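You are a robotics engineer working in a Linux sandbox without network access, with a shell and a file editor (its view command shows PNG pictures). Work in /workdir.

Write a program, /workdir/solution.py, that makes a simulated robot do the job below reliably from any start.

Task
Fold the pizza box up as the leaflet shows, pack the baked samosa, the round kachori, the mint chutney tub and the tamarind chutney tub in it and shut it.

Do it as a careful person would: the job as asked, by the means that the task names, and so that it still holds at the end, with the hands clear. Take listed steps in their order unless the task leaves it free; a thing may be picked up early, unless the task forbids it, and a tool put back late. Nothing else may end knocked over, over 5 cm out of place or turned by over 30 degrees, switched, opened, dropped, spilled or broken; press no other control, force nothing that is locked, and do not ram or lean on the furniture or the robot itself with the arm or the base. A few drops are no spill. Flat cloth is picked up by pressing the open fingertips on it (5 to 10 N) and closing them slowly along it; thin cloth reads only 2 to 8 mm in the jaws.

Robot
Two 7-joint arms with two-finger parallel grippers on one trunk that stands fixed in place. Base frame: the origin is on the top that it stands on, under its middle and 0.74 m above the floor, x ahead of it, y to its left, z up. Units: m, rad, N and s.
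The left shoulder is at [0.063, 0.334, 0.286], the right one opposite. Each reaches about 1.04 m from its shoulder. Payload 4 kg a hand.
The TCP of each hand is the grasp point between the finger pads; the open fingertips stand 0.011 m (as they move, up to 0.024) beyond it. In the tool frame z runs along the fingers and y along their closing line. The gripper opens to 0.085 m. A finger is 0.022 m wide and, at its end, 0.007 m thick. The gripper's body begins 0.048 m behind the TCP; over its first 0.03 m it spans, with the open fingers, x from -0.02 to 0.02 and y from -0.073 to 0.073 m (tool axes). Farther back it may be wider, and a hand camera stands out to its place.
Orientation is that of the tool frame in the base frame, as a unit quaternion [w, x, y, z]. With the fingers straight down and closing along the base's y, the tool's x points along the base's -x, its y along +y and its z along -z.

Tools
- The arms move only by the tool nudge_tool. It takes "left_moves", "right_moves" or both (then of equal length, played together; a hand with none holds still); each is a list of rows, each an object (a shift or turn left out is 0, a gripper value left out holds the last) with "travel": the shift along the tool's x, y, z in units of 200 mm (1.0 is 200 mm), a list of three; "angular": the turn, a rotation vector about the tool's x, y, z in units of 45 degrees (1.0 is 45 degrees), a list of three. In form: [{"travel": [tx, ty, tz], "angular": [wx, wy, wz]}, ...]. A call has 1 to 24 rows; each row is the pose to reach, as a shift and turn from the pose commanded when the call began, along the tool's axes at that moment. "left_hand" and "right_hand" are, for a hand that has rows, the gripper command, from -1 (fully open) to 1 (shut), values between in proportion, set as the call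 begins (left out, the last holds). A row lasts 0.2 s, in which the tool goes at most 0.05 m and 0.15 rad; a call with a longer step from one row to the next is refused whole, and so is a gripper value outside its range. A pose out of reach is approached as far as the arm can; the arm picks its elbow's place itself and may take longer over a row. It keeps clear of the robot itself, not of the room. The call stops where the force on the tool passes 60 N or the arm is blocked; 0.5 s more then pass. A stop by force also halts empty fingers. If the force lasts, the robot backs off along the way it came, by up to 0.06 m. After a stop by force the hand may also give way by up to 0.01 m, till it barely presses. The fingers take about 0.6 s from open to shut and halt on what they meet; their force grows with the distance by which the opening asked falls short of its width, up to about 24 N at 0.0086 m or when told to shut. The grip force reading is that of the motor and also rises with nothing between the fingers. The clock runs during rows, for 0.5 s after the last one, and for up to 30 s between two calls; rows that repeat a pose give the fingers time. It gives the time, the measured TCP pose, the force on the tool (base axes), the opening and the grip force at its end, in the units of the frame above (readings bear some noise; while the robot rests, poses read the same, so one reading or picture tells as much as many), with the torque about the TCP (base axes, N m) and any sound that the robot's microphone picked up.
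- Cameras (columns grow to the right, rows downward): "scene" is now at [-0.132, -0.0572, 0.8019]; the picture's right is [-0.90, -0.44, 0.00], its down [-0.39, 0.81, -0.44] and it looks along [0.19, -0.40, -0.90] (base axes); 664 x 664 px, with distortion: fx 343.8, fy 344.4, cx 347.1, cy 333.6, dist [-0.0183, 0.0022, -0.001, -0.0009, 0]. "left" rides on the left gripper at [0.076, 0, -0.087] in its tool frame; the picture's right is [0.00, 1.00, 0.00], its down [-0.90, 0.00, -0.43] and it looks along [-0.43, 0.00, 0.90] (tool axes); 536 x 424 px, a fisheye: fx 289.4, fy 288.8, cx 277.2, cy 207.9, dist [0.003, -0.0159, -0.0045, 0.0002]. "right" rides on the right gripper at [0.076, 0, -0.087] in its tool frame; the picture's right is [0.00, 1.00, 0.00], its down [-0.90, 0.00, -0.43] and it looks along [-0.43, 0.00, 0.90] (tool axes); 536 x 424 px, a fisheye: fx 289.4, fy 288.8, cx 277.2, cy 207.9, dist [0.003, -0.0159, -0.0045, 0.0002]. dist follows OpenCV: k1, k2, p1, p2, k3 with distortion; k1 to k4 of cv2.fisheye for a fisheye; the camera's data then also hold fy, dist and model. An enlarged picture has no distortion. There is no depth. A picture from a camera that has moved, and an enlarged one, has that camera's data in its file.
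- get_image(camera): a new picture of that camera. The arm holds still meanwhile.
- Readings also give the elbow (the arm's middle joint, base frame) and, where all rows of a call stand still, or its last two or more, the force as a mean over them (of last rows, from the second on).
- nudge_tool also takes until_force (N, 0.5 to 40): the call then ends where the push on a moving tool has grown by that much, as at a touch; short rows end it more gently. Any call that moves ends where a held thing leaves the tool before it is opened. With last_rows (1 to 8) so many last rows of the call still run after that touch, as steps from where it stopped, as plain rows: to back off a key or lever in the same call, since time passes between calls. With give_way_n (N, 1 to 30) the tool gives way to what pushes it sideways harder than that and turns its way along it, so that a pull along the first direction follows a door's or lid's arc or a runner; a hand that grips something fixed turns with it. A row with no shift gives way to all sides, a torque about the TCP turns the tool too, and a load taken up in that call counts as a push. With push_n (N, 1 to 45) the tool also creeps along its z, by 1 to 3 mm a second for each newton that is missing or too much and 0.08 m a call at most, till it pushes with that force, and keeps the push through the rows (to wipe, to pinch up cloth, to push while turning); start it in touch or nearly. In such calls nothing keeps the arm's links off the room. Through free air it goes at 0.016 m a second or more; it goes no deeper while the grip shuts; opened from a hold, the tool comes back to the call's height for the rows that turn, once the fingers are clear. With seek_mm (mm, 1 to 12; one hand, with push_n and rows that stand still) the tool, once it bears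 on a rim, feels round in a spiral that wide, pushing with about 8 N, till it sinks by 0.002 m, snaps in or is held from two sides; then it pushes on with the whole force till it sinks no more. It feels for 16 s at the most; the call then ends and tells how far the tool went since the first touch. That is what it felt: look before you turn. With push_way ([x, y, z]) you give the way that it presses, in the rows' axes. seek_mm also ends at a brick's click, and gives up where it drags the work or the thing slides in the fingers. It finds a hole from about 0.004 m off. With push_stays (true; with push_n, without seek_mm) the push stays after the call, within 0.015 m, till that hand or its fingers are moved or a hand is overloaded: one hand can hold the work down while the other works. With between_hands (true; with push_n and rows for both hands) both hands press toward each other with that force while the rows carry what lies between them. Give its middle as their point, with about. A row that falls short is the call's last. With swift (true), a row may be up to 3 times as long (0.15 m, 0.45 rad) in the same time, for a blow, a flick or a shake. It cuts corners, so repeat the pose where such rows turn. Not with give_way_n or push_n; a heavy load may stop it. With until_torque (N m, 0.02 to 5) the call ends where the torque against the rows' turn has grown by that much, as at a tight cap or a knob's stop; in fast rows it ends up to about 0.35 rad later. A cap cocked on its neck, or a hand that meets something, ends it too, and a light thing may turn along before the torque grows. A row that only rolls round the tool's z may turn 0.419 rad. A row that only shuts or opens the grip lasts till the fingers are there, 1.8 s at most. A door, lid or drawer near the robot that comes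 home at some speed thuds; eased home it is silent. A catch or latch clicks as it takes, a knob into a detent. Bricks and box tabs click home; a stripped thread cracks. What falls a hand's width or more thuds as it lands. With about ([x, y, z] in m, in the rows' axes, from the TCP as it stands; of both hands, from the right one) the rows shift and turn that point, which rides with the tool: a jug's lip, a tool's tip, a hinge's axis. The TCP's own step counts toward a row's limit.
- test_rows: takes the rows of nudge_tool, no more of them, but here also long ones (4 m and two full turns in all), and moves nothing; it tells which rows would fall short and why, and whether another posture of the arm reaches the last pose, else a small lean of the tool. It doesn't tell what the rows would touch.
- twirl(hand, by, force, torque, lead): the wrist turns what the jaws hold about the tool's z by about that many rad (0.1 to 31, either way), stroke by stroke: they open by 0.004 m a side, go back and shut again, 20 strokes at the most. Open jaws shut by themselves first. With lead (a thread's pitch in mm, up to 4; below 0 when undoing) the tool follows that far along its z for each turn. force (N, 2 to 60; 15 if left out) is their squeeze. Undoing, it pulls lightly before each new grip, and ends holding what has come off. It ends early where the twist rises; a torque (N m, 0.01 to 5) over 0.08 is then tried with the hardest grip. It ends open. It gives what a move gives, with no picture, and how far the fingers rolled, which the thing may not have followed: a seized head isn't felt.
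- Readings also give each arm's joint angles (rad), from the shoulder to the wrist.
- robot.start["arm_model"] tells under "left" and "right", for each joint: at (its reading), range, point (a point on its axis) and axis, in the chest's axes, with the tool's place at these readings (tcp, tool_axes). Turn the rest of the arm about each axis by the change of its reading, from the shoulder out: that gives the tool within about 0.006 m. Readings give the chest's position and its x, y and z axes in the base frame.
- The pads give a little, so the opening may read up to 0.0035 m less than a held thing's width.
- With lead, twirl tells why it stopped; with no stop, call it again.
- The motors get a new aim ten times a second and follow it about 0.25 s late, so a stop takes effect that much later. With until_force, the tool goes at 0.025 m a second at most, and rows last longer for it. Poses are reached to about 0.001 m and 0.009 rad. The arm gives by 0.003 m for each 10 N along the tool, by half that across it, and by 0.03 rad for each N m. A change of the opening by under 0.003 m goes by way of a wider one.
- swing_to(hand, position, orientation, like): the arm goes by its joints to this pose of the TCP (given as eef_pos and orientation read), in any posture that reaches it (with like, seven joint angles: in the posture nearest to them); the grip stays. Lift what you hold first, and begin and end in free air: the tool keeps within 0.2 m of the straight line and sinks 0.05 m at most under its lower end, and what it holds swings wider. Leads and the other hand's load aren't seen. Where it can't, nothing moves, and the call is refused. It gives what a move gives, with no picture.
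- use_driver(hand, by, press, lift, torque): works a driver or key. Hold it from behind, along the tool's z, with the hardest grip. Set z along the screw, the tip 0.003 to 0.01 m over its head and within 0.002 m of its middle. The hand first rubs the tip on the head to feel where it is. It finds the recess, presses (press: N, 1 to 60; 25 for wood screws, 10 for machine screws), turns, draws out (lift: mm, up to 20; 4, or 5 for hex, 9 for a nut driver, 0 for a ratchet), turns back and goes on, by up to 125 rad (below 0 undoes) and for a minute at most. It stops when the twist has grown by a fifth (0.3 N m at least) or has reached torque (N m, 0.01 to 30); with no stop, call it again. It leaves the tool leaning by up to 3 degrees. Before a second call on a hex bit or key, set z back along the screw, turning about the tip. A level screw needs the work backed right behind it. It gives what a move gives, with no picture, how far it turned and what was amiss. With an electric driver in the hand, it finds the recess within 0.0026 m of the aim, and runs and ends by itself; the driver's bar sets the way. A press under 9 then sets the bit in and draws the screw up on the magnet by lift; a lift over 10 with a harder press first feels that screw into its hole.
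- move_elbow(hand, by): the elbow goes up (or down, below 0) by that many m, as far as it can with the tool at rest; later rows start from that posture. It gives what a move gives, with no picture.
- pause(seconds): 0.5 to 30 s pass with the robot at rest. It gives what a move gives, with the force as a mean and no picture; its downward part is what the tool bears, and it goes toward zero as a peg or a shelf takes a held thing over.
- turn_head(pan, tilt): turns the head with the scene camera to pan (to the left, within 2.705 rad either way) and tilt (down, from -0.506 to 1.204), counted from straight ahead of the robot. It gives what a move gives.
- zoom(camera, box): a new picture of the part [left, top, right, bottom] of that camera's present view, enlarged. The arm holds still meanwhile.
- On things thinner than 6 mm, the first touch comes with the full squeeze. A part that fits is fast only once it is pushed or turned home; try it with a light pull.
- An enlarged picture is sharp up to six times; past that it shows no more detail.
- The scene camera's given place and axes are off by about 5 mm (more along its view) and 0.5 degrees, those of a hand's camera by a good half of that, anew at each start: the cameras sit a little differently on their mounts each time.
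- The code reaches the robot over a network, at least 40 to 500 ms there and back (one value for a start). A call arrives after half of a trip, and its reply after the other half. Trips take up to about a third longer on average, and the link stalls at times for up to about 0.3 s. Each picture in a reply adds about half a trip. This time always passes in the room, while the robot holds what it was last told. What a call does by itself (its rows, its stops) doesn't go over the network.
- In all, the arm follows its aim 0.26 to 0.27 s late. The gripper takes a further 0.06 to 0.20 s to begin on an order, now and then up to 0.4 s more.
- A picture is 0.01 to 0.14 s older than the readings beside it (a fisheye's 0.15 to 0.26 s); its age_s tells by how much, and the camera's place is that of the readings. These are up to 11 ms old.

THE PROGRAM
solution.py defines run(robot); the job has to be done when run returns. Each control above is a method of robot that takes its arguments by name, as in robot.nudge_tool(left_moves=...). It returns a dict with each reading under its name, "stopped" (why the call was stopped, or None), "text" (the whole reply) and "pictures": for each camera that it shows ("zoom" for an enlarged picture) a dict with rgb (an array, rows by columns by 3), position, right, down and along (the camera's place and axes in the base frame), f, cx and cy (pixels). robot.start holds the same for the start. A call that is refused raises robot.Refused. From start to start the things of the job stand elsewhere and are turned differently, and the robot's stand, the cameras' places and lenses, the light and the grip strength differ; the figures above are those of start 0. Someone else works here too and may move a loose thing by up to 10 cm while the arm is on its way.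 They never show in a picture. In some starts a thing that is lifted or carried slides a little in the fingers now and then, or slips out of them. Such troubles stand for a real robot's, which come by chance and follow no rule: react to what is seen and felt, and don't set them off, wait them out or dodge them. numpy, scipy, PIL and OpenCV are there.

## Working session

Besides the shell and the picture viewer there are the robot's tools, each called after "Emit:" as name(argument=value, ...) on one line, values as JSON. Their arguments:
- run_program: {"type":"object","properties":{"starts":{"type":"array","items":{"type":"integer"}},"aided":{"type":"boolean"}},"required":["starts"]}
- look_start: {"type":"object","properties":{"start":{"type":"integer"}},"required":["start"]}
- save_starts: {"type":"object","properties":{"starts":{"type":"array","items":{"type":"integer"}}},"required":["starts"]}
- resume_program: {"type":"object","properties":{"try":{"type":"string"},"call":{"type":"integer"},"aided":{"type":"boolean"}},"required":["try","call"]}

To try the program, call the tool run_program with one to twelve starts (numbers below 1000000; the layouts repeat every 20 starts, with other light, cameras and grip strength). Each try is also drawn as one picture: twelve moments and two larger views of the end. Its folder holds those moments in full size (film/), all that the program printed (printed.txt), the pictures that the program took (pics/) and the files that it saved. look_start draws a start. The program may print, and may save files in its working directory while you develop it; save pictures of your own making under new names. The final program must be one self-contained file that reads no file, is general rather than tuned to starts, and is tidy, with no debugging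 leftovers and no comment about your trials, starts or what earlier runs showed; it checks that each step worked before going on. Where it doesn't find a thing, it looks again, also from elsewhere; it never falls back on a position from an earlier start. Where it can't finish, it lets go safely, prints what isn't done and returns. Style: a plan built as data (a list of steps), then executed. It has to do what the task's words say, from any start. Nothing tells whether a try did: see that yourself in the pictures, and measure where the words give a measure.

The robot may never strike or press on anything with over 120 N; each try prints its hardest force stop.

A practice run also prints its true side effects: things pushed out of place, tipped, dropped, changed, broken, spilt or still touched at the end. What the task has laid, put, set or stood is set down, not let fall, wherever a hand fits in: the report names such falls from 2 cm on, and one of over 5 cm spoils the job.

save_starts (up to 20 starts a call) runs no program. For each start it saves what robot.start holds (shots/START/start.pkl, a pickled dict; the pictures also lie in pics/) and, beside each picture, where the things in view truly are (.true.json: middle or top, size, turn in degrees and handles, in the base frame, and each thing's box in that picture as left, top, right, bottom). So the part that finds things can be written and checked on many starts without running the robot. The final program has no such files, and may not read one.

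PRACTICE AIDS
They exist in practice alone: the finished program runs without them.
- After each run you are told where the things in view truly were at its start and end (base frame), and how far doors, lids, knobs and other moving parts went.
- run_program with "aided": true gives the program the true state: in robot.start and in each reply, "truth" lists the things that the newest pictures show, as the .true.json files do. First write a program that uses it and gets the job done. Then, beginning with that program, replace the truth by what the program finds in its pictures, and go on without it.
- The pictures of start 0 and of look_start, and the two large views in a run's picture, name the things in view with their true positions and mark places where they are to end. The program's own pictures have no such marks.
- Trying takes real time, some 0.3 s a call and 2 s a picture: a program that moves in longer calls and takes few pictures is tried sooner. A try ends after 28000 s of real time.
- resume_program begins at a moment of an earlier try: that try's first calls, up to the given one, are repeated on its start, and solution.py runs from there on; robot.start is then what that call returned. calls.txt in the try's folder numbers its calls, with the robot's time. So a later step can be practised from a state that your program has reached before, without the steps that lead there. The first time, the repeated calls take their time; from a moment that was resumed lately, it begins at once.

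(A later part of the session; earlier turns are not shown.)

```bash
cd /workdir/dev; wc -l src/*; cat nr.py; cat src/50_plan.py
```

```text
   110 src/00_head.py
   245 src/10_arm.py
    90 src/20_box.py
   223 src/30_photo.py
   198 src/40_scene.py
   178 src/50_plan.py
   498 src/60_folds.py
   218 src/70_schedule.py
   355 src/80_job.py
  2115 total
# the planner's state at a "no room" setback
from dat import *
import re,time
def state(run,nth=1,pat='no room'):
    d=load_run(run);L=open(f'/workdir/runs/{run}/log.txt').read().splitlines()
    i=[k for k,l in enumerate(L) if pat in l][nth-1];q={};n=0
    for l in L[:i]:
        m=re.match(r'[\d.]+ rt[\d.]+ (nudge_|move_e|swing_) ([lr]) .* q \[(.*?)\]',l)
        if m: q[{'l':'left','r':'right'}[m.group(2)]]=np.array(m.group(3).split(),float)
        m=re.match(r'picture (\d+)',l)
        if m: n=int(m.group(1))
    r=R();r.start=pickle.load(open('/workdir/shots/0/start.pkl','rb'));r.start['arm_model']=d['arm_model']
    job=Job(r);rig=job.rig
    for h in HANDS:
        p=rig.arms[h].forward(q[h][None])[0][0];x,y,z,w=Rotation.from_matrix(p[:3,:3]).as_quat()
        r.start.update({h+'_eef_pos':p[:3,3],h+'_orientation':[w,x,y,z],h+'_joint angles':q[h],h+'_grip_width':0.0});rig.aim[h]=p
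    sc=job.scene;sc.to_wall,sc.wall,sc.edge=d['counter'];sc.fill(d['heights'])
    sc.box=Box(*[l for l in d['looks'] if l['n']<=n][-1]['fit'])
    T=[p for p in d['pics'] if p['n']<=n][-1]['truth'];sc.snacks={k:shift(*T[k]['centre'][:2]) for k in SNACKS}
    return job,L[i]
def explain(job,step):
    fold=step.kind(step.name,job.box.angles);pl=job.planner;resting=job.box
    for h in HANDS: print('  ',h,job.rig.joints(h),job.rig.aim[h][:3,3])
    p=pl.pair(fold,resting.pose,SNACKS);print('  pair without snacks',p and round(p[0],3))
    p=pl.pair(job.scheduler.folds[step],resting.pose,SNACKS);print('  nominal pair',p and round(p[0],3))
    for k in range(14):
        p=pl.pair(fold,resting.pose)
        if not p: print('  no pair');break
        s,w,h=p;ap=list(itertools.islice(pl.approaches(pl.stances(),h,0.0),2));ok=[]
        for mv,st in ap:
            job.scene.box=fold.held.moved(resting.pose);ok.append(bool(pl.route(st,w.hand,w.poses,0.0)));job.scene.box=resting;pl.frown_on(w)
        pl.frown_on(h)
        print('  ',round(s,3),w.hand,w.style,h.style,ok)
if __name__=='__main__':
    for run,n,st in (('045_start128',1,8),('045_start128',4,8),('045_start138',1,9),('045_start138',2,9),('045_start131',1,9),('045_start131',2,10)):
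        job,l=state(run,n);print(run,l);t=time.time();explain(job,PLAN[st]);print('  cpu',round(time.time()-t))


# ---------------------------------------------------------------- choosing hands and routes

Choice = namedtuple("Choice", "score hand style poses balls")
Stance = namedtuple("Stance", "pose joints balls")
Move = namedtuple("Move", "hand rows width")
APART = 0.02                     # the least gap between the two arms
SNUG = 0.005                     # the least gap between an arm and anything else
ROOMY = 0.03                     # a gap beyond which more room is of no use
HIGH = 0.34                      # a TCP at this height is clear of everything on the counter
LIFTING = 5                      # rows that stand for the lifting of an elbow


class Ways:
    """The ways for a hand to do something: path(*style) for all combinations of styles (value: cost)."""

    def __init__(self, path, styles, width=0.0):
        self.styles, self.width = list(itertools.product(*styles)), width
        self.costs = np.array([sum(options[value] for options, value in zip(styles, style)) for style in self.styles])
        self.poses = np.array([path(*style) for style in self.styles])
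        knuckles = hand_at(self.poses, width)[..., 4:, 2] - hand_balls(width)[4:, 3]
        self.room = knuckles.min((1, 2)) + 0.012

    def avoiding(self, boxes, touched=(), slack=0.0, first_ball=0):
        """Keep the hand off all panels of these boxes but the touched ones."""
        centres, radii = hand_at(self.poses, self.width)[..., first_ball:, :], hand_balls(self.width)[first_ball:, 3]
        for box in boxes:
            self.room = np.minimum(self.room, (box.distance(centres, touched) - radii).min((1, 2)) + slack)
        return self


@functools.cache
def rests(hand):
    """Ways for a hand to wait high up on its own side."""
    spots = {(0.42, 0.30): 0, (0.38, 0.55): 0.01, (0.25, 0.72): 0.02, (0.08, 0.82): 0.03, (0.50, 0.12): 0, (0.30, 0.08): 0.01}
    return Ways(lambda spot, yaw: [shift(spot[0], SIDE[hand] * spot[1], HIGH) @ rz(yaw) @ DOWN], [spots, dict.fromkeys((0, 90, 180, 270), 0)])


def crossings(start, goal, height, bow):
    """Rows up to a height, across in a bow away from the robot, and down, with the wrist turning either way."""
    top = [raised(pose, max(0, height - pose[2, 3])) for pose in (start, goal)]
    for turns in (0, -np.sign(wrap(lean_and_yaw(goal)[1] - lean_and_yaw(start)[1]))):
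        across = line(*top, 0.036 if bow else 0.046, turns)
        arch = bow * np.sin(np.linspace(0, np.pi, len(across) + 1))[1:]
        yield ((line(start, top[0]) if top[0][2, 3] > start[2, 3] else [])
               + [shift(out) @ pose for out, pose in zip(arch, across)]
               + (line(top[1], goal) if top[1][2, 3] > goal[2, 3] else []))


class Planner:
    """Finds which hand does what, and collision-free routes there."""

    def __init__(self, rig, scene):
        self.rig, self.scene, self.failed = rig, scene, Counter()

    def room(self, hand, balls, skip=()):
        """Least gap of each posture (..., b, 4) from the robot's body, the clutter and the snacks."""
        gap = (self.scene.distance(balls[..., :3], skip) - balls[..., 3]).min(-1)
        for fixed, near in ((np.r_[TRUNK, self.rig.arms[OTHER[hand]].stub], 2), (self.rig.arms[hand].stub, 10)):
            moving = balls[..., :-near, :]
            gap = np.minimum(gap, gaps(moving.reshape(-1, *moving.shape[-2:]), fixed[None]).reshape(gap.shape))
        return gap

    def rank(self, hand, ways, origin=np.eye(4), skip=(), keep=12, allowed=None, within=np.inf):
        """The best of the ways, laid out from an origin, that this hand can reach with room to spare.

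        Ways like those that were frowned on count for less.
        """
        arm, poses = self.rig.arms[hand], origin @ ways.poses
        elbows, spare = arm.elbow_up(poses)
        spare = np.minimum(spare, (within - norm((tips(poses) - arm.shoulder)[..., :2], axis=-1)) / 4).min(1)
        fit = np.flatnonzero((spare > 0.005) & (ways.room > SNUG) & (allowed(poses) if allowed else True))
        if not len(fit):
            return []
        balls = arm.balls(poses[fit], elbows[fit], ways.width)
        room = np.minimum(self.room(hand, balls, skip).min(1), ways.room[fit])
        costs = ways.costs[fit] + [0.012 * self.failed[hand, ways.styles[i][-2:]] for i in fit]
        scores = np.minimum(room, ROOMY) + np.minimum(spare[fit], ROOMY) / 2 - costs
        return [Choice(scores[i], hand, ways.styles[fit[i]], poses[fit[i]], balls[i])
                for i in np.argsort(-scores) if room[i] > SNUG][:keep]

    def frown_on(self, *choices):
        self.failed.update((choice.hand, choice.style[-2:]) for choice in choices)

    def pair(self, fold, origin, skip=()):
        """The best (score, worker's choice, holder's choice) that go together, or None."""
        def off_the_brink(poses):
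            low = tips(poses)[..., 2] < 0.008
            return ~(low & (np.abs(self.scene.inland(tips(poses)) + 0.017) < 0.018)).any(1)

        def supported(poses):
            return self.scene.inland(tips(poses[:, -1])) > fold.footing

        found = []
        for hand in HANDS:
            workers = self.rank(hand, fold.work, origin, skip, 12, off_the_brink, fold.ranges[0])
            holders = workers and self.rank(OTHER[hand], fold.holds, origin, skip, 120, supported, fold.ranges[1])
            if holders:
                bodies = np.array([choice.balls[-1] for choice in holders])
                for worker in workers:
                    apart = gaps(worker.balls[fold.together], bodies).min(0) - APART
                    found += [(worker.score + holder.score + min(gap, ROOMY), worker, holder) for holder, gap in zip(holders, apart) if gap > 0]
        return max(found, key=lambda pair: pair[0], default=None)

    def stances(self):
        return {hand: Stance(self.rig.aim[hand], self.rig.joints(hand), self.rig.balls(hand)) for hand in HANDS}

    def route(self, stances, hand, poses, width, load=0.0):
        """Moves of one hand to poses[0], after which the other poses can follow, and the stances then; or None.

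        The elbow is lifted after each move. load is how far something held hangs below the TCP.
        """
        start, goal, side = stances[hand].pose, poses[0], SIDE[hand]
        arches = ((0, 0), (0.16, 0), (0.16, 0.12), (0.23, 0), (0.23, 0.12), (0.30, 0), (0.30, 0.12), (0.38, 0))
        direct = [rows for height, bow in arches for rows in crossings(start, goal, height, bow)]
        asides = [shift(*step) @ start for step in (-0.1 * start[:3, 2], (0, 0.12 * side, 0.04), (0.1, 0.05 * side, 0.04))]
        devious = [line(start, aside) + rows for aside in asides for height in (0.16, 0.32) for rows in crossings(aside, goal, height, 0)]
        tries = (self.best_route(stances, hand, [np.array_split(rows + [goal] * (legs - len(rows)), legs) for rows in routes], poses, width, load)
                 for routes, legs in ((direct, 1), (direct[:8] + devious, 2), (direct, 5)))
        return next(filter(None, tries), None)

    def best_route(self, stances, hand, routes, poses, width, load):
        arm, goal = self.rig.arms[hand], poses[0]
        lengths = [max(map(len, legs)) + LIFTING for legs in zip(*routes)]
        count, lifting = sum(lengths), [end - row - 1 for end in np.cumsum(lengths) for row in range(LIFTING)]
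        paths = np.array([[leg[min(row, len(leg) - 1)] for leg, length in zip(legs, lengths) for row in range(length)]
                          + through(goal, poses[1:], 0.1) for legs in routes])
        joints, elbows, misses = arm.follow(stances[hand].joints, paths, lifting)
        balls = arm.balls(paths, elbows, width)
        moving = balls[:, :count]
        cargo = paths[:, :count, :3, 3] - (0, 0, load / 2)
        gap = np.minimum(self.room(hand, moving), (self.scene.box.distance(moving[..., :3]) - moving[..., 3]).min(-1))
        gap = np.minimum(gap, np.minimum(self.scene.box.distance(cargo), self.scene.distance(cargo)) - 1.2 * load)
        apart = gaps(balls.reshape(-1, *balls.shape[2:]), stances[OTHER[hand]].balls[None]).reshape(len(routes), -1)
        apart -= APART + np.minimum(apart[:, :1] - APART - 0.012, 0) * (np.arange(apart.shape[1]) < 3)
        tight_ends = [least - 0.012 + 0.15 * norm(paths[:, :count, :3, 3] - end[:3, 3], axis=-1)
                      for least, end in ((gap[:, :1], stances[hand].pose), (gap[:, -1:].clip(0), goal))]
        gap = np.minimum(gap - np.minimum(*tight_ends).clip(None, 0), apart[:, :count] + 0.004).clip(None, ROOMY)
        slack = (arm.limits[:, 1] - np.abs(joints))[..., [0, 2, 4, 6]].min(2)
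        bent_back = (joints[:, count - 1:, 5].min(1) < 0.05) & (stances[hand].joints[5] > 0)
        good = ((misses.max(1) < 0.004) & (gap.min(1) > 0.008) & (apart.min(1) > -0.004) & ~bent_back
                & (slack[:, count - 1:].min(1) > 0.15) & (np.abs(np.diff(joints, axis=1)).max((1, 2)) < 0.5))
        if not good.any():
            return None
        merit = (np.sort(gap, axis=1)[:, :4].mean(1) + 0.02 * np.minimum(slack.min(1), 0.5)
                 - [0.0004 * sum(map(len, legs)) for legs in routes])
        best = np.argmax(np.where(good, merit, -np.inf))
        after = Stance(poses[-1], joints[best, -1], balls[best, -1])
        return [Move(hand, list(leg), None if load else width) for leg in routes[best]], {**stances, hand: after}

    def retreats(self, stances, hand, ways, origin=np.eye(4), keep_off=(), least_rows=0):
        """Routes to the best of some poses in free air that are clear of the other arm and of the balls to keep off."""
        others = np.r_[stances[OTHER[hand]].balls, np.reshape(keep_off, (-1, 4))]

        def merit(choice):
            rows = len(line(stances[hand].pose, choice.poses[0]))
            return choice.score + 0.04 * SIDE[hand] * choice.poses[0][1, 3] - 0.0008 * rows - (rows < least_rows)

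        choices = [choice for choice in self.rank(hand, ways, origin, keep=None) if gaps(choice.balls, others[None]).min() > APART + 0.03]
        return filter(None, (self.route(stances, hand, choice.poses, 0.0) for choice in sorted(choices, key=merit)[:-7:-1]))

    def approaches(self, stances, choice, width, load=0.0):
        """Moves that bring a hand to the start of its choice, the other making way if it has to, and the stances after."""
        other = OTHER[choice.hand]
        starts = [([], stances)] * bool(gaps(choice.balls, stances[other].balls[None]).min() > APART - 0.01)
        for aside, before in itertools.chain(starts, itertools.islice(self.retreats(stances, other, rests(other), keep_off=choice.balls), 2)):
            found = self.route(before, choice.hand, choice.poses, width, load)
            if found:
                yield aside + found[0], found[1]

    def can_swing(self, hand, posture):
        """Whether a hand can go by its joints to another posture without coming near anything."""
        arm = self.rig.arms[hand]
        poses, points, _ = arm.forward(np.linspace(self.rig.joints(hand), posture, 12))
        balls = arm.balls(poses, points[:, 3], self.rig.opening(hand))
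        return min(self.room(hand, balls).min(), (self.scene.box.distance(balls[..., :3]) - balls[..., 3]).min(),
                   gaps(balls, self.rig.balls(OTHER[hand])[None]).min()) > ROOMY
```

```bash
cd /workdir/dev; cat src/70_schedule.py
```

```text
# ---------------------------------------------------------------- moving things about

SLANTS = {0: 0, 15: 0.002, -15: 0.002, 30: 0.006, -30: 0.006}
WALL_GRIP = 0.04                 # opening with which the jaws come down over a wall
GRASP, HOVER = 0.027, 0.09       # height of the TCP at a snack, and how far above that a snack is carried
LOOSE, LOAD = 0.066, 0.03        # opening that frees a snack, and how far a snack hangs below the TCP


@functools.cache
def fingertip(turn, tilt):
    return shift(y=0.06, z=CARD) @ presser(turn, tilt)


@functools.cache
def wall_grip(side, lean, flip):
    return shift(side * 0.093, 0, 0.022) @ rx(lean) @ shift(z=tip_length(0)) @ rz(90 * flip) @ DOWN


def walls_up(box):
    return {side: 0 for side, name in ((1, "right side"), (-1, "left side")) if box.angles[name] > 70}


def effort(start, goal):
    return norm(goal[:2, 3] - start[:2, 3]) + 0.002 * abs(wrap(heading(goal) - heading(start)))


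def track(start, goal, count):
    """The poses of a thing that slides straight from start to goal."""
    turn, travel = wrap(heading(goal) - heading(start)), goal[:3, 3] - start[:3, 3]
    return np.array([shift(*start[:3, 3] + s * travel) @ rz(heading(start) + s * turn) for s in np.linspace(0, 1, count)])


def slide_ways(box, goal):
    """Ways to slide the box: by a wall in the jaws or, while it is flat, under the fingertips."""
    stops = np.array([raised(box.pose, 0.08), *track(box.pose, goal, 5), raised(goal, 0.08)])
    if walls_up(box):
        return Ways(lambda *style: stops @ wall_grip(*style), [walls_up(box), LEANS, FLIPS], WALL_GRIP)
    return Ways(lambda *style: stops @ fingertip(*style), [TURNS, SLANTS])


def jaw_ways(spot, turns, width, box):
    """Ways for the jaws to come down on a spot and go up again."""
    def path(turn, tilt):
        return [spot @ shift(z=GRASP + z) @ turns[turn] @ ry(tilt) @ DOWN for z in (HOVER, 0, HOVER)]

    ways = Ways(path, [dict.fromkeys(range(len(turns)), 0), {tilt: 3 * cost for tilt, cost in SLANTS.items()}], width)
    return ways.avoiding([box], ["floor"], slack=0.008)


ROUND_GRASPS = [rz(turn) for turn in range(0, 360, 45)]
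CORNER_GRASPS = [rz(corner) @ shift(0.004) @ rz(turn) for corner in (0, 120, 240) for turn in (90, -90)]


# ---------------------------------------------------------------- the plan

Step = namedtuple("Step", "stage kind name")
PLAN = [                         # the steps of one stage may come in any order; those without a kind pack a snack
    Step(1, Side, "left side"), Step(1, Side, "right side"),
    Step(2, Ear, "left front ear"), Step(2, Ear, "right front ear"),
    Step(2, Ear, "left back ear"), Step(2, Ear, "right back ear"),
    Step(3, Front, "front wall"),
    Step(4, FirmEar, "left back ear"), Step(4, FirmEar, "right back ear"),
    Step(5, Lid, "back wall"),
    Step(6, Wing, "left wing"), Step(6, Wing, "right wing"), Step(6, LidFlap, "flap"),
    Step(7, None, "baked samosa"), Step(8, None, "round kachori"),
    Step(9, None, "mint chutney tub"), Step(10, None, "tamarind chutney tub"),
    Step(11, Shut, "lid"),
]
SLOTS = {name: shift(0.036 * x, 0.036 * y, CARD) for name, (x, y) in zip(SNACKS, ((-1, 1), (1, -1), (1, 1), (-1, -1)))}

Visit = namedtuple("Visit", "merit legs pose steps zone")
Mishap = namedtuple("Mishap", "step pose")


def gap_to(zone, places):
    """How far places on the counter are from a zone of discs (x, y, radius)."""
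    return (cdist(places[..., :2], zone[:, :2]) - zone[:, 2]).min(1)


def footprint(points):
    return np.c_[points[:, :2], np.full(len(points), 0.02)]


class Scheduler:
    """Works out where the box has to lie for each step. It leaves the snacks out of account: they can be moved."""

    def __init__(self, planner):
        self.planner, self.scene, self.mishaps = planner, planner.scene, []
        self.columns = np.array([TRUNK[0, :2]] + [arm.shoulder[:2] for arm in planner.rig.arms.values()])
        wanted = {step: step.kind(step.name, {}).outcomes[0] for step in PLAN if step.kind}
        self.folds = {step: step.kind(step.name, [item for other in wanted for item in wanted[other].items()
                                                  if other != step and other.stage <= step.stage]) for step in wanted}
        self.puts = [jaw_ways(slot, ROUND_GRASPS[1::2], LOOSE, self.folds[PLAN[-1]].box) for slot in SLOTS.values()]

    def clearance(self, points, poses):
        """How far the box's points are, at each pose, from the clutter, the robot's columns and from toppling off.

        Card that lies flat passes under the columns. A flat lid whose crease passes the counter's edge droops and catches there.
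        """
        placed = points @ poses[:, :3, :3].swapaxes(1, 2) + poses[:, None, :3, 3]
        columns = norm(placed[:, points[:, 2] > 0.008, None, :2] - self.columns, axis=-1).min(1, initial=1) - 0.055
        footing = np.minimum(self.scene.inland(poses[:, :3, 3]) - 0.04, self.scene.inland(placed.mean(1)) - 0.03)
        if points[points[:, 1] > 0.2, 2].min(initial=1) < 0.004:
            footing = np.minimum(footing, self.scene.inland(poses[:, :3, 3] + 0.148 * poses[:, :3, 1]) + 0.012)
        return np.c_[self.scene.clutter(placed).min(1), columns, footing]

    def can_slide(self, box, goal):
        gap = self.clearance(box.shape(), track(box.pose, goal, int(effort(box.pose, goal) / 0.015) + 2))
        if (gap < np.minimum(0.008, gap[0] - 0.003)).any():
            return False
        ways = slide_ways(box, goal)
        return any(choice.score > 0.02 for hand in HANDS for choice in self.planner.rank(hand, ways, skip=SNACKS, keep=1))

    def places(self, box):
        """Places that the box can be slid to, the nearest first, as (effort, poses on the way). Flat, it is not turned."""
        dice = np.random.default_rng(len(self.mishaps))
        count, turn = (2000, 120) if walls_up(box) else (6000, 0)
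        scatter = dice.normal(size=(count, 3)) * dice.uniform(0.05, 1, (count, 1)) * (0.3, 0.5, turn)
        poses = np.array([shift(x, y) @ box.pose @ rz(turn) for x, y, turn in scatter])
        poses = np.concatenate([part[self.clearance(box.shape(), part).min(1) > 0.012] for part in np.array_split(poses, 10)])
        _, spread = np.unique(np.round(np.c_[poses[:, :2, 3] / 0.025, poses[:, :2, 0] * 5]), axis=0, return_index=True)
        tree = [(0.0, [box.pose])]
        yield tree[0]
        for pose in sorted(poses[spread], key=lambda pose: effort(box.pose, pose)):
            links = sorted((spent + 0.15 + effort(way[-1], pose), effort(way[-1], pose), i) for i, (spent, way) in enumerate(tree))
            for spent, _, i in links[:3] + sorted(links[3:], key=lambda link: link[1])[:2]:
                if self.can_slide(Box(tree[i][1][-1], box.angles), pose):
                    tree.append((spent, tree[i][1] + [pose]))
                    yield tree[-1]
                    break

    def prospect(self, step, pose):
        """How well a step can be done with the box at this pose, and the zone that has to be free of snacks for it."""
        fold = self.folds[step]
        pair = self.clearance(fold.bulk, pose[None]).min() > 0.004 and self.planner.pair(fold, pose, SNACKS)
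        if not pair:
            return -1, None
        score, worker, holder = pair
        for ways in self.puts * (step.kind is Shut):
            score = min(score, 3 * max([put.score for hand in HANDS for put in self.planner.rank(hand, ways, pose, SNACKS)], default=-1))
        balls = np.r_[worker.balls.reshape(-1, 4), holder.balls.reshape(-1, 4)]
        zone = np.r_[footprint(place(pose, fold.bulk)), balls[balls[:, 2] - balls[:, 3] < 0.05][:, [0, 1, 3]]]
        return score - 0.025 * sum(mishap.step == step and effort(mishap.pose, pose) < 0.05 for mishap in self.mishaps), zone

    def visit(self, box, spent, way, todo, least):
        """What can be done after the box has been slid this way: as many of the next steps as score enough."""
        steps, scores, zones = [], [], []
        for _, stage in itertools.groupby(todo, key=lambda step: step.stage):
            stage = list(stage)
            for step in stage:
                score, zone = self.prospect(step, way[-1])
                if score > least:
                    steps, scores, zones = steps + [step], scores + [score], zones + [zone]
            if not set(stage) <= set(steps):
                break
        if not steps:
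            return None
        zones += [footprint(place(pose, box.shape())) for leg in zip(way, way[1:])
                  for pose in track(*leg, int(effort(*leg) / 0.04) + 2)]
        zone = np.concatenate(zones)
        snacks = np.array([pose[:2, 3] for pose in self.scene.snacks.values()])
        merit = (len(steps) + 10 * np.mean(scores) + 10 * min(scores) - spent * (2 if walls_up(box) else 4)
                 - 0.3 * (gap_to(zone, snacks) < 0.045).sum() - (gap_to(zone, self.columns) < 0.035).sum())
        return Visit(merit, way[1:], way[-1], steps, zone)

    def schedule(self, todo):
        """The visits that get these steps done. The snacks are packed where the box is going to be shut."""
        box, visits, folds = self.scene.box, [], [step for step in todo if step.kind]
        while folds:
            for least in (0.055, 0.0):
                found = filter(None, (self.visit(box, spent, way, folds, least) for spent, way in self.places(box)))
                visit = max(itertools.islice(found, 25), key=lambda visit: visit.merit, default=None)
                if visit:
                    break
            else:
                if visits:
                    return visits
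                raise Failed(f"there is no place where the hands can work on the {folds[0].name}")
            box = Box(visit.pose, box.angles)
            for step in visit.steps:
                box = box.folded(self.folds[step].outcomes[0])
            folds = [step for step in folds if step not in visit.steps]
            visits.append(visit._replace(steps=[step for step in todo if step in visit.steps or not (step.kind or folds)]))
        return visits

    def transfers(self, name, start, goal):
        """(score, pick, put) for the ways to take a snack from start to goal, the best first."""
        grasps = CORNER_GRASPS if name == "baked samosa" else ROUND_GRASPS
        ends = jaw_ways(start, grasps, OPEN, self.scene.box), jaw_ways(goal, ROUND_GRASPS, LOOSE, self.scene.box)
        found = []
        for hand in HANDS:
            picks, puts = [self.planner.rank(hand, ways, skip=[name], keep=40) for ways in ends]
            found += [(pick.score + put.score - 0.01 * effort(pick.poses[0], put.poses[0]), pick, put)
                      for pick in picks for put in puts if pick.style[1] == put.style[1]]
        return sorted(found, key=lambda transfer: -transfer[0])

    def free_spots(self, name, zones, slot):
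        """Spots to put a snack aside on, the best first: outside as many zones as may be, and within reach of its slot."""
        scene, start = self.scene, self.scene.snacks[name]
        spots = GROUND[::3, ::3].reshape(-1, 3)
        spots = spots[(scene.inland(spots) > 0.05) & (scene.distance(spots + (0, 0, 0.02), [name]) > 0.06)
                      & (cdist(spots[:, :2], self.columns).min(1) > 0.11) & (spots[:, 0] > 0.03)
                      & (norm(spots - start[:3, 3], axis=1) < 1.3)
                      & (gap_to(np.r_[zones[0], footprint(scene.box.points())], spots) > 0.06)]
        costs = (norm(spots - start[:3, 3], axis=1) + norm(spots - slot[:3, 3], axis=1)
                 + sum(0.5 * (gap_to(zone, spots) < 0.06) for zone in zones))
        found, relays = [], 0
        for i in np.argsort(costs):
            there = all(norm(spots[i] - spots[j]) > 0.05 for _, j in found) and self.transfers(name, start, shift(*spots[i]))
            if there:
                onward = self.transfers(name, shift(*spots[i]), slot)
                found.append((10 * there[0][0] + (10 * onward[0][0] if onward else -2) - costs[i], i))
                relays += bool(onward)
            if relays == 8 or len(found) == 30:
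                break
        return [shift(*spots[i]) for _, i in sorted(found, reverse=True)]
```

```bash
cd /workdir/dev; cat src/80_job.py
```

```text
# ---------------------------------------------------------------- looking

@functools.cache
def views(turns=(0, 180)):
    """Ways to point a hand at the box, in the box's frame. The picture's long side should lie along the box."""
    def path(bearing, tilt, turn, skew):
        return [shift(y=0.06) @ rz(bearing) @ ry(tilt) @ rz(turn + skew - bearing) @ shift(z=0.3) @ DOWN]

    return Ways(path, [dict.fromkeys(range(0, 360, 45), 0), {12: 0, 24: 0.002, 36: 0.008, 48: 0.02},
                       dict.fromkeys(turns, 0), {0: 0, 30: 0.003, -30: 0.003, 60: 0.01, -60: 0.01}])


class Observer:
    """Moves the hands through free air and keeps the scene up to date."""

    def __init__(self, robot):
        self.rig, self.scene = Rig(robot), Scene()
        self.planner = Planner(self.rig, self.scene)
        self.fixes, self.greys = {camera: np.zeros(6) for camera in HANDS + ("scene",)}, {}

    @property
    def box(self):
        return self.scene.box

    def travel(self, moves):
        rig = self.rig
        for hand, rows, width in moves:
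            rig.go(hand, rows + rows[-1:] * 2, width, stride=0.05)
            rig.settle(hand)
            self.unwind(hand)
            lift = rig.arms[hand].elbow_up(rig.pose(hand)[None])[0][0] - rig.elbow(hand)
            if norm(lift) > 0.04 and not Arm.is_wound(rig.joints(hand)):
                rig.call("move_elbow", hand=hand, by=float(lift[2] + 0.01))

    def unwind(self, hand):
        rig, posture = self.rig, Arm.unwound(self.rig.joints(hand))
        if norm(posture - rig.joints(hand)) > 1 and rig.laden != hand and rig.aim[hand][2, 3] > 0.18 and self.planner.can_swing(hand, posture):
            rig.swing(hand, posture)

    def reach(self, choices, width):
        """Bring a hand to the start of the best choice that there is a route to, and return that choice."""
        for choice in sorted(choices, key=lambda choice: -choice.score):
            for moves, _ in self.planner.approaches(self.planner.stances(), choice, width):
                self.travel(moves)
                return choice
        return None

    def stand_back(self, hand, keep_off=(), least_rows=0):
        """Take a hand to a view of the box, or else aside. Tells whether it has the view."""
        planner = self.planner
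        for rise in (0.08, 0.12, 0):
            stances = planner.stances()
            view = next(planner.retreats(stances, hand, views(), self.box.pose, keep_off, least_rows), None)
            found = view or next(planner.retreats(stances, hand, rests(hand), keep_off=keep_off), None)
            higher = not found and rise and planner.route(stances, hand, [raised(stances[hand].pose, rise)], 0.0)
            self.travel((found or higher or [[]])[0])
            if not higher:
                return bool(view)

    def photo(self, camera):
        robot = np.concatenate([balls for hand in HANDS for balls in (self.rig.balls(hand), self.rig.arms[hand].stub)])
        photo = Photo(self.rig.picture(camera), camera, robot, self.fixes[camera])
        return photo.develop(self.greys[camera]) if camera in self.greys else photo

    def sweep_head(self):
        for pan in sorted((-1.3, 0, 1.3), key=lambda pan: abs(pan - np.sign(self.rig.reading["head pan, tilt"][0]))):
            self.rig.call("turn_head", pan=pan, tilt=1.1)
            yield self.photo("scene")

    def sweep_hands(self, x, turn):
        for y in (0.12, 0.36, 0.6, 0.85):
            for hand in HANDS:
                ways = Ways(lambda flip: [shift(x, SIDE[hand] * y, HIGH) @ rz(turn + flip) @ DOWN], [{0: 0, 180: 0.05}])
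                if self.reach(self.planner.rank(hand, ways), 0.0):
                    yield self.photo(hand)

    def develop(self, photos, counter):
        for camera in {photo.camera for photo in photos} - set(self.greys):
            self.greys[camera] = grey_of([photo for photo in photos if photo.camera == camera], counter)
        return [photo.develop(self.greys[photo.camera]) for photo in photos]

    def survey(self):
        """Find the counter, the flat box, the snacks and everything that is in the way."""
        scene, close = self.scene, []
        for hand in HANDS:
            self.travel([Move(hand, [raised(self.rig.aim[hand], max(0, HIGH - self.rig.aim[hand][2, 3]))], 0.0)])
        wide = self.develop(list(self.sweep_head()), level_grid((0.15, 0), 0.25, CELL, 0))
        scene.find_counter(wide)
        for x, turn in ((0.33, 180), (0.3, 0), (0.55, 180)):
            close += self.develop(list(self.sweep_hands(x, turn)), GROUND[scene.bare])
            scene.snacks = spot_snacks(wide + close)
            missing = [name for name in SNACKS if name not in scene.snacks] + ["box"] * (not scene.find_blank(close))
            if not missing:
                return scene.carve(wide + close + list(self.sweep_head()))
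        raise Failed("not in sight: " + ", ".join(missing))

    def calibrate(self):
        """Both hands look at the flat box from both sides, which tells how their cameras sit."""
        photos = []
        for hand in HANDS:
            for turn in (0, 180):
                if self.reach(self.planner.rank(hand, views((turn,)), self.box.pose), 0.0):
                    photos.append(self.photo(hand))
        self.scene.box = refine(photos, self.box, {}, calibrate=True) if photos else self.box

    def look(self, outcomes=({},)):
        """Fit the box to what the hands see, from other places if need be, and note snacks that have moved."""
        for _ in range(3):
            photos = [self.photo(hand) for hand in HANDS]
            box = fit_box(photos, self.box, outcomes)
            if agreement(photos, box) > 0.5:
                self.scene.move_box(box)
                return self.scene.move_snacks(spot_snacks(photos))
            for hand in HANDS:
                self.stand_back(hand, least_rows=4)
        raise Failed("the box is not in sight")

    def look_for(self, name):
        """Look for a snack from above where it was, then all along the counter."""
        ways = Ways(lambda turn: [self.scene.snacks[name] @ shift(z=HIGH) @ rz(turn) @ DOWN], [TURNS])
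        choice = self.reach([choice for hand in HANDS for choice in self.planner.rank(hand, ways)], 0.0)
        for photo in itertools.chain([self.photo(choice.hand)] if choice else [], self.sweep_hands(0.33, 180)):
            if name in self.scene.move_snacks(spot_snacks([photo]), lost=name):
                return
        raise Failed(f"the {name} is not in sight")


# ---------------------------------------------------------------- the job

SETBACKS = 20                    # how many failed attempts the job puts up with


class Job(Observer):
    """Carries the plan out. Each action checks its own result and raises Failed if it went wrong."""

    def __init__(self, robot):
        super().__init__(robot)
        self.scheduler, self.todo = Scheduler(self.planner), list(PLAN)
        self.calibrated = self.forewarned = False

    def work(self):
        while self.todo:
            visits = self.scheduler.schedule(self.todo)
            try:
                while visits:
                    self.pay(visits)
                    visits.pop(0)
            except Failed as error:
                print("Setback:", error)
                self.scheduler.mishaps.append(Mishap(next(step for step in visits[0].steps if step.kind and step in self.todo), visits[0].pose))
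                if len(self.scheduler.mishaps) > SETBACKS:
                    raise
                self.let_go()
                for hand in HANDS:
                    self.stand_back(hand)
                self.look()

    def pay(self, visits):
        """Make the first of the visits: clear its zone, slide the box there and do its steps."""
        zones, last = [visit.zone for visit in visits], visits[-1].pose
        for name, pose in list(self.scene.snacks.items()):
            if gap_to(zones[0], pose[None, :3, 3])[0] < 0.045 and not self.scene.is_packed(name):
                self.put_aside(name, zones, last @ SLOTS[name])
        for pose in visits[0].legs:
            self.slide(pose)
        if not self.calibrated:
            self.calibrate()
            self.calibrated = True
        for step in visits[0].steps:
            self.fold(step) if step.kind else self.pack(step.name, zones)
            self.todo.remove(step)
            self.planner.failed.clear()

    def let_go(self):
        """Set down what a hand still carries, and lift the hands out of the work."""
        for hand in sorted(HANDS, key=lambda hand: abs(self.rig.force(hand)[2])):
            self.withdraw(hand)

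    def withdraw(self, hand):
        rig = self.rig
        if rig.laden == hand:
            rig.move(hand, [raised(rig.aim[hand], GRASP - 0.003 - rig.aim[hand][2, 3])], until_force=4)
            rig.laden = None
        if rig.aim[hand][2, 3] < 0.13:
            if rig.squeezing(hand):
                rig.move(hand, [rig.aim[hand]], rig.opening(hand) + 0.02)
            rig.move(hand, [raised(rig.aim[hand], 0.14 - rig.aim[hand][2, 3])], stride=0.025)

    def check_box(self, hand):
        """A last look from close by, in case the box was moved while the hand was on its way."""
        self.forewarned = not self.forewarned and has_moved(self.photo(hand), self.box, np.r_[self.scene.snack_balls(), TRUNK + (0, 0, 0, 0.02)])
        if self.forewarned:
            raise Failed("the box is not where it was")

    def slide(self, goal):
        """Slide the box to a pose. Under the fingertips it slips, so it takes more than one stroke."""
        rig, gain = self.rig, 1.3
        for _ in range(7):
            start, gripped = self.box.pose, bool(walls_up(self.box))
            miss = goal[:3, 3] - start[:3, 3]
            if (effort(start, goal) if gripped else norm(miss)) < 0.012:
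                return
            stroke = unit(miss) * min(gain * norm(miss), 0.22)
            ways = slide_ways(self.box, goal if gripped else shift(*stroke) @ start)
            choice = self.reach([choice for hand in HANDS for choice in self.planner.rank(hand, ways, keep=6)], ways.width)
            if not choice:
                raise Failed("no hand can slide the box")
            self.check_box(choice.hand)
            hand, (_, *way, above) = choice.hand, choice.poses
            if gripped:
                rig.go(hand, way[:1], stride=0.03)
                rig.go(hand, way[:1], 0.0)
                rig.go(hand, way[1:], stride=0.02)
                rig.go(hand, way[-1:], WALL_GRIP)
                rig.go(hand, [above])
                self.scene.move_box(Box(goal, self.box.angles))
            else:
                rig.go(hand, [raised(way[0], z) for z in (0.01, -0.005, -0.005)], stride=0.025)
                rig.go(hand, [raised(pose, -0.005) for pose in way[1:]], stride=0.012)
                rig.go(hand, [raised(way[-1], 0.004), above])
                self.scene.move_box(self.box.moved(shift(*stroke / gain)))
            self.stand_back(hand)
            self.look()
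            if gripped and effort(self.box.pose, goal) > max(0.7 * effort(start, goal), 0.03):
                break
            gain = np.clip(norm(stroke) / (norm(self.box.pose[:3, 3] - start[:3, 3]) + 1e-3), 1.1, 1.8)
        raise Failed("the box did not slide into place")

    def team_up(self, fold):
        """Choices for the working and the holding hand, and the moves that bring each to its start."""
        planner, resting = self.planner, self.box
        for _, worker, holder in itertools.islice(iter(lambda: planner.pair(fold, resting.pose), None), 14):
            for to_hold, stances in itertools.islice(planner.approaches(planner.stances(), holder, 0.0), 2):
                self.scene.box = fold.held.moved(resting.pose)
                found = planner.route(stances, worker.hand, worker.poses, 0.0)
                self.scene.box = resting
                if found:
                    return worker, holder, to_hold, found[0]
                planner.frown_on(worker)
            planner.frown_on(holder)
        raise Failed(f"the hands have no room to fold the {fold.name}")

    def fold(self, step):
        fold, resting = step.kind(step.name, self.box.angles), self.box
        work, hold, to_hold, to_work = self.team_up(fold)
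        worker, holder = Grip(self.rig, work, resting.pose), Grip(self.rig, hold, resting.pose)
        self.travel(to_hold)
        self.check_box(holder.hand)
        self.scene.box, in_view = fold.held.moved(resting.pose), False
        try:
            fold.take_hold(holder)
            self.travel(to_work)
            fold.tighten(holder)
            fold.make(worker, holder)
            self.scene.box = self.box.folded(fold.outcomes[0])
            in_view = self.stand_back(worker.hand, hold.balls)
        except Failed as error:
            print("Setback:", error)
            self.withdraw(worker.hand)
        self.scene.box = resting.folded(fold.outcomes[0])
        holder.leave()
        for hand in [holder.hand] + [worker.hand] * (not in_view):
            self.stand_back(hand)
        self.scene.box = resting
        self.look(fold.outcomes)
        if not fold.is_made(self.box.angles):
            self.planner.frown_on(work, hold)
            remedy = fold.remedy(self.box.angles)
            self.todo = [other for other in PLAN if other in self.todo or (remedy and other.kind is remedy)]
            raise Failed(f"the {step.name} did not stay folded")

    def pack(self, name, zones):
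        """Put a snack in its slot, by way of a spot on the counter if no hand reaches both."""
        slot = self.box.pose @ SLOTS[name]
        if not self.scene.is_packed(name):
            if not self.plan_transfer(name, slot):
                self.put_aside(name, zones, slot)
            self.transfer(name, slot)

    def put_aside(self, name, zones, slot):
        spot = next((spot for spot in self.scheduler.free_spots(name, zones, slot)[:6] if self.plan_transfer(name, spot)), None)
        if spot is None:
            raise Failed(f"there is no free spot for the {name}")
        self.transfer(name, spot)

    def plan_transfer(self, name, goal):
        """The pick and the put for taking a snack to the goal, and the moves that lead to each; or None."""
        planner, transfers = self.planner, self.scheduler.transfers(name, self.scene.snacks[name], goal)
        for hand in dict.fromkeys(pick.hand for _, pick, _ in transfers):
            for _, pick, put in [transfer for transfer in transfers if transfer[1].hand == hand][:40:8]:
                for fetch, stances in itertools.islice(planner.approaches(planner.stances(), pick, OPEN), 2):
                    for carry, _ in planner.approaches(stances, put, LOOSE, LOAD):
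                        return pick, put, fetch, carry
        return None

    def transfer(self, name, goal):
        """Pick a snack up and set it down on the goal."""
        rig, scene, sought = self.rig, self.scene, False
        for _ in range(4):
            known, planned = scene.snacks[name], self.plan_transfer(name, goal)
            if not planned:
                raise Failed(f"no hand can move the {name}")
            pick, put, fetch, carry = planned
            self.travel(fetch)
            if name not in scene.move_snacks(spot_snacks([self.photo(pick.hand)], known[:3, 3], 0.16)) and not sought:
                self.look_for(name)
                sought = True
                continue
            seen = scene.snacks[name]
            turn = wrap(3 * (heading(seen) - heading(known))) / 3 * (name == "baked samosa")
            if effort(known, shift(*seen[:3, 3]) @ rz(heading(known) + turn / 3)) < 0.02:
                break
        else:
            raise Failed(f"the {name} is not where it was seen")
        hand, grasp = pick.hand, shift(*seen[:3, 3]) @ rz(turn) @ shift(*-known[:3, 3]) @ pick.poses[1]
        rig.go(hand, [raised(grasp, 0.035)], stride=0.03)
        if rig.touch(hand, grasp, 12):
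            raise Failed(f"the fingers met something beside the {name}")
        rig.go(hand, [grasp], 0.0)
        self.check_grip(hand, name)
        rig.laden = hand
        try:
            rig.go(hand, [raised(grasp, HOVER)], stride=0.03)
            self.check_grip(hand, name)
            self.travel(next(self.planner.approaches(self.planner.stances(), put, LOOSE, LOAD), [carry])[0])
            rig.go(hand, [raised(put.poses[1], 0.015)], stride=0.025)
            self.check_grip(hand, name)
        except Failed:
            scene.snacks[name] = shift(*rig.pose(hand)[:2, 3])
            rig.laden = hand if rig.opening(hand) > 0.02 else None
            raise
        rig.touch(hand, raised(put.poses[1], -0.002), 3)
        rig.laden, scene.snacks[name] = None, goal
        rig.go(hand, [rig.aim[hand]], rig.opening(hand) + 0.014)
        rig.go(hand, put.poses[2:], stride=0.03)
        scene.move_snacks(spot_snacks([self.photo(hand)], goal[:3, 3], 0.1))
        if effort(goal, shift(*scene.snacks[name][:3, 3]) @ rz(heading(goal))) > 0.03:
            raise Failed(f"the {name} is not where it was set down")

    def check_grip(self, hand, name):
        if not 0.035 < self.rig.opening(hand) < 0.062:
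            raise Failed(f"the {name} is not in the jaws")


def run(robot):
    job = Job(robot)
    try:
        job.survey()
        job.work()
        print("The box is folded, packed and shut.")
    except (Failed, robot.Refused) as error:
        job.let_go()
        print(f"Stopped: {error}. Not done:", ", ".join(("fold the " if step.kind else "pack the ") + step.name for step in job.todo))
```

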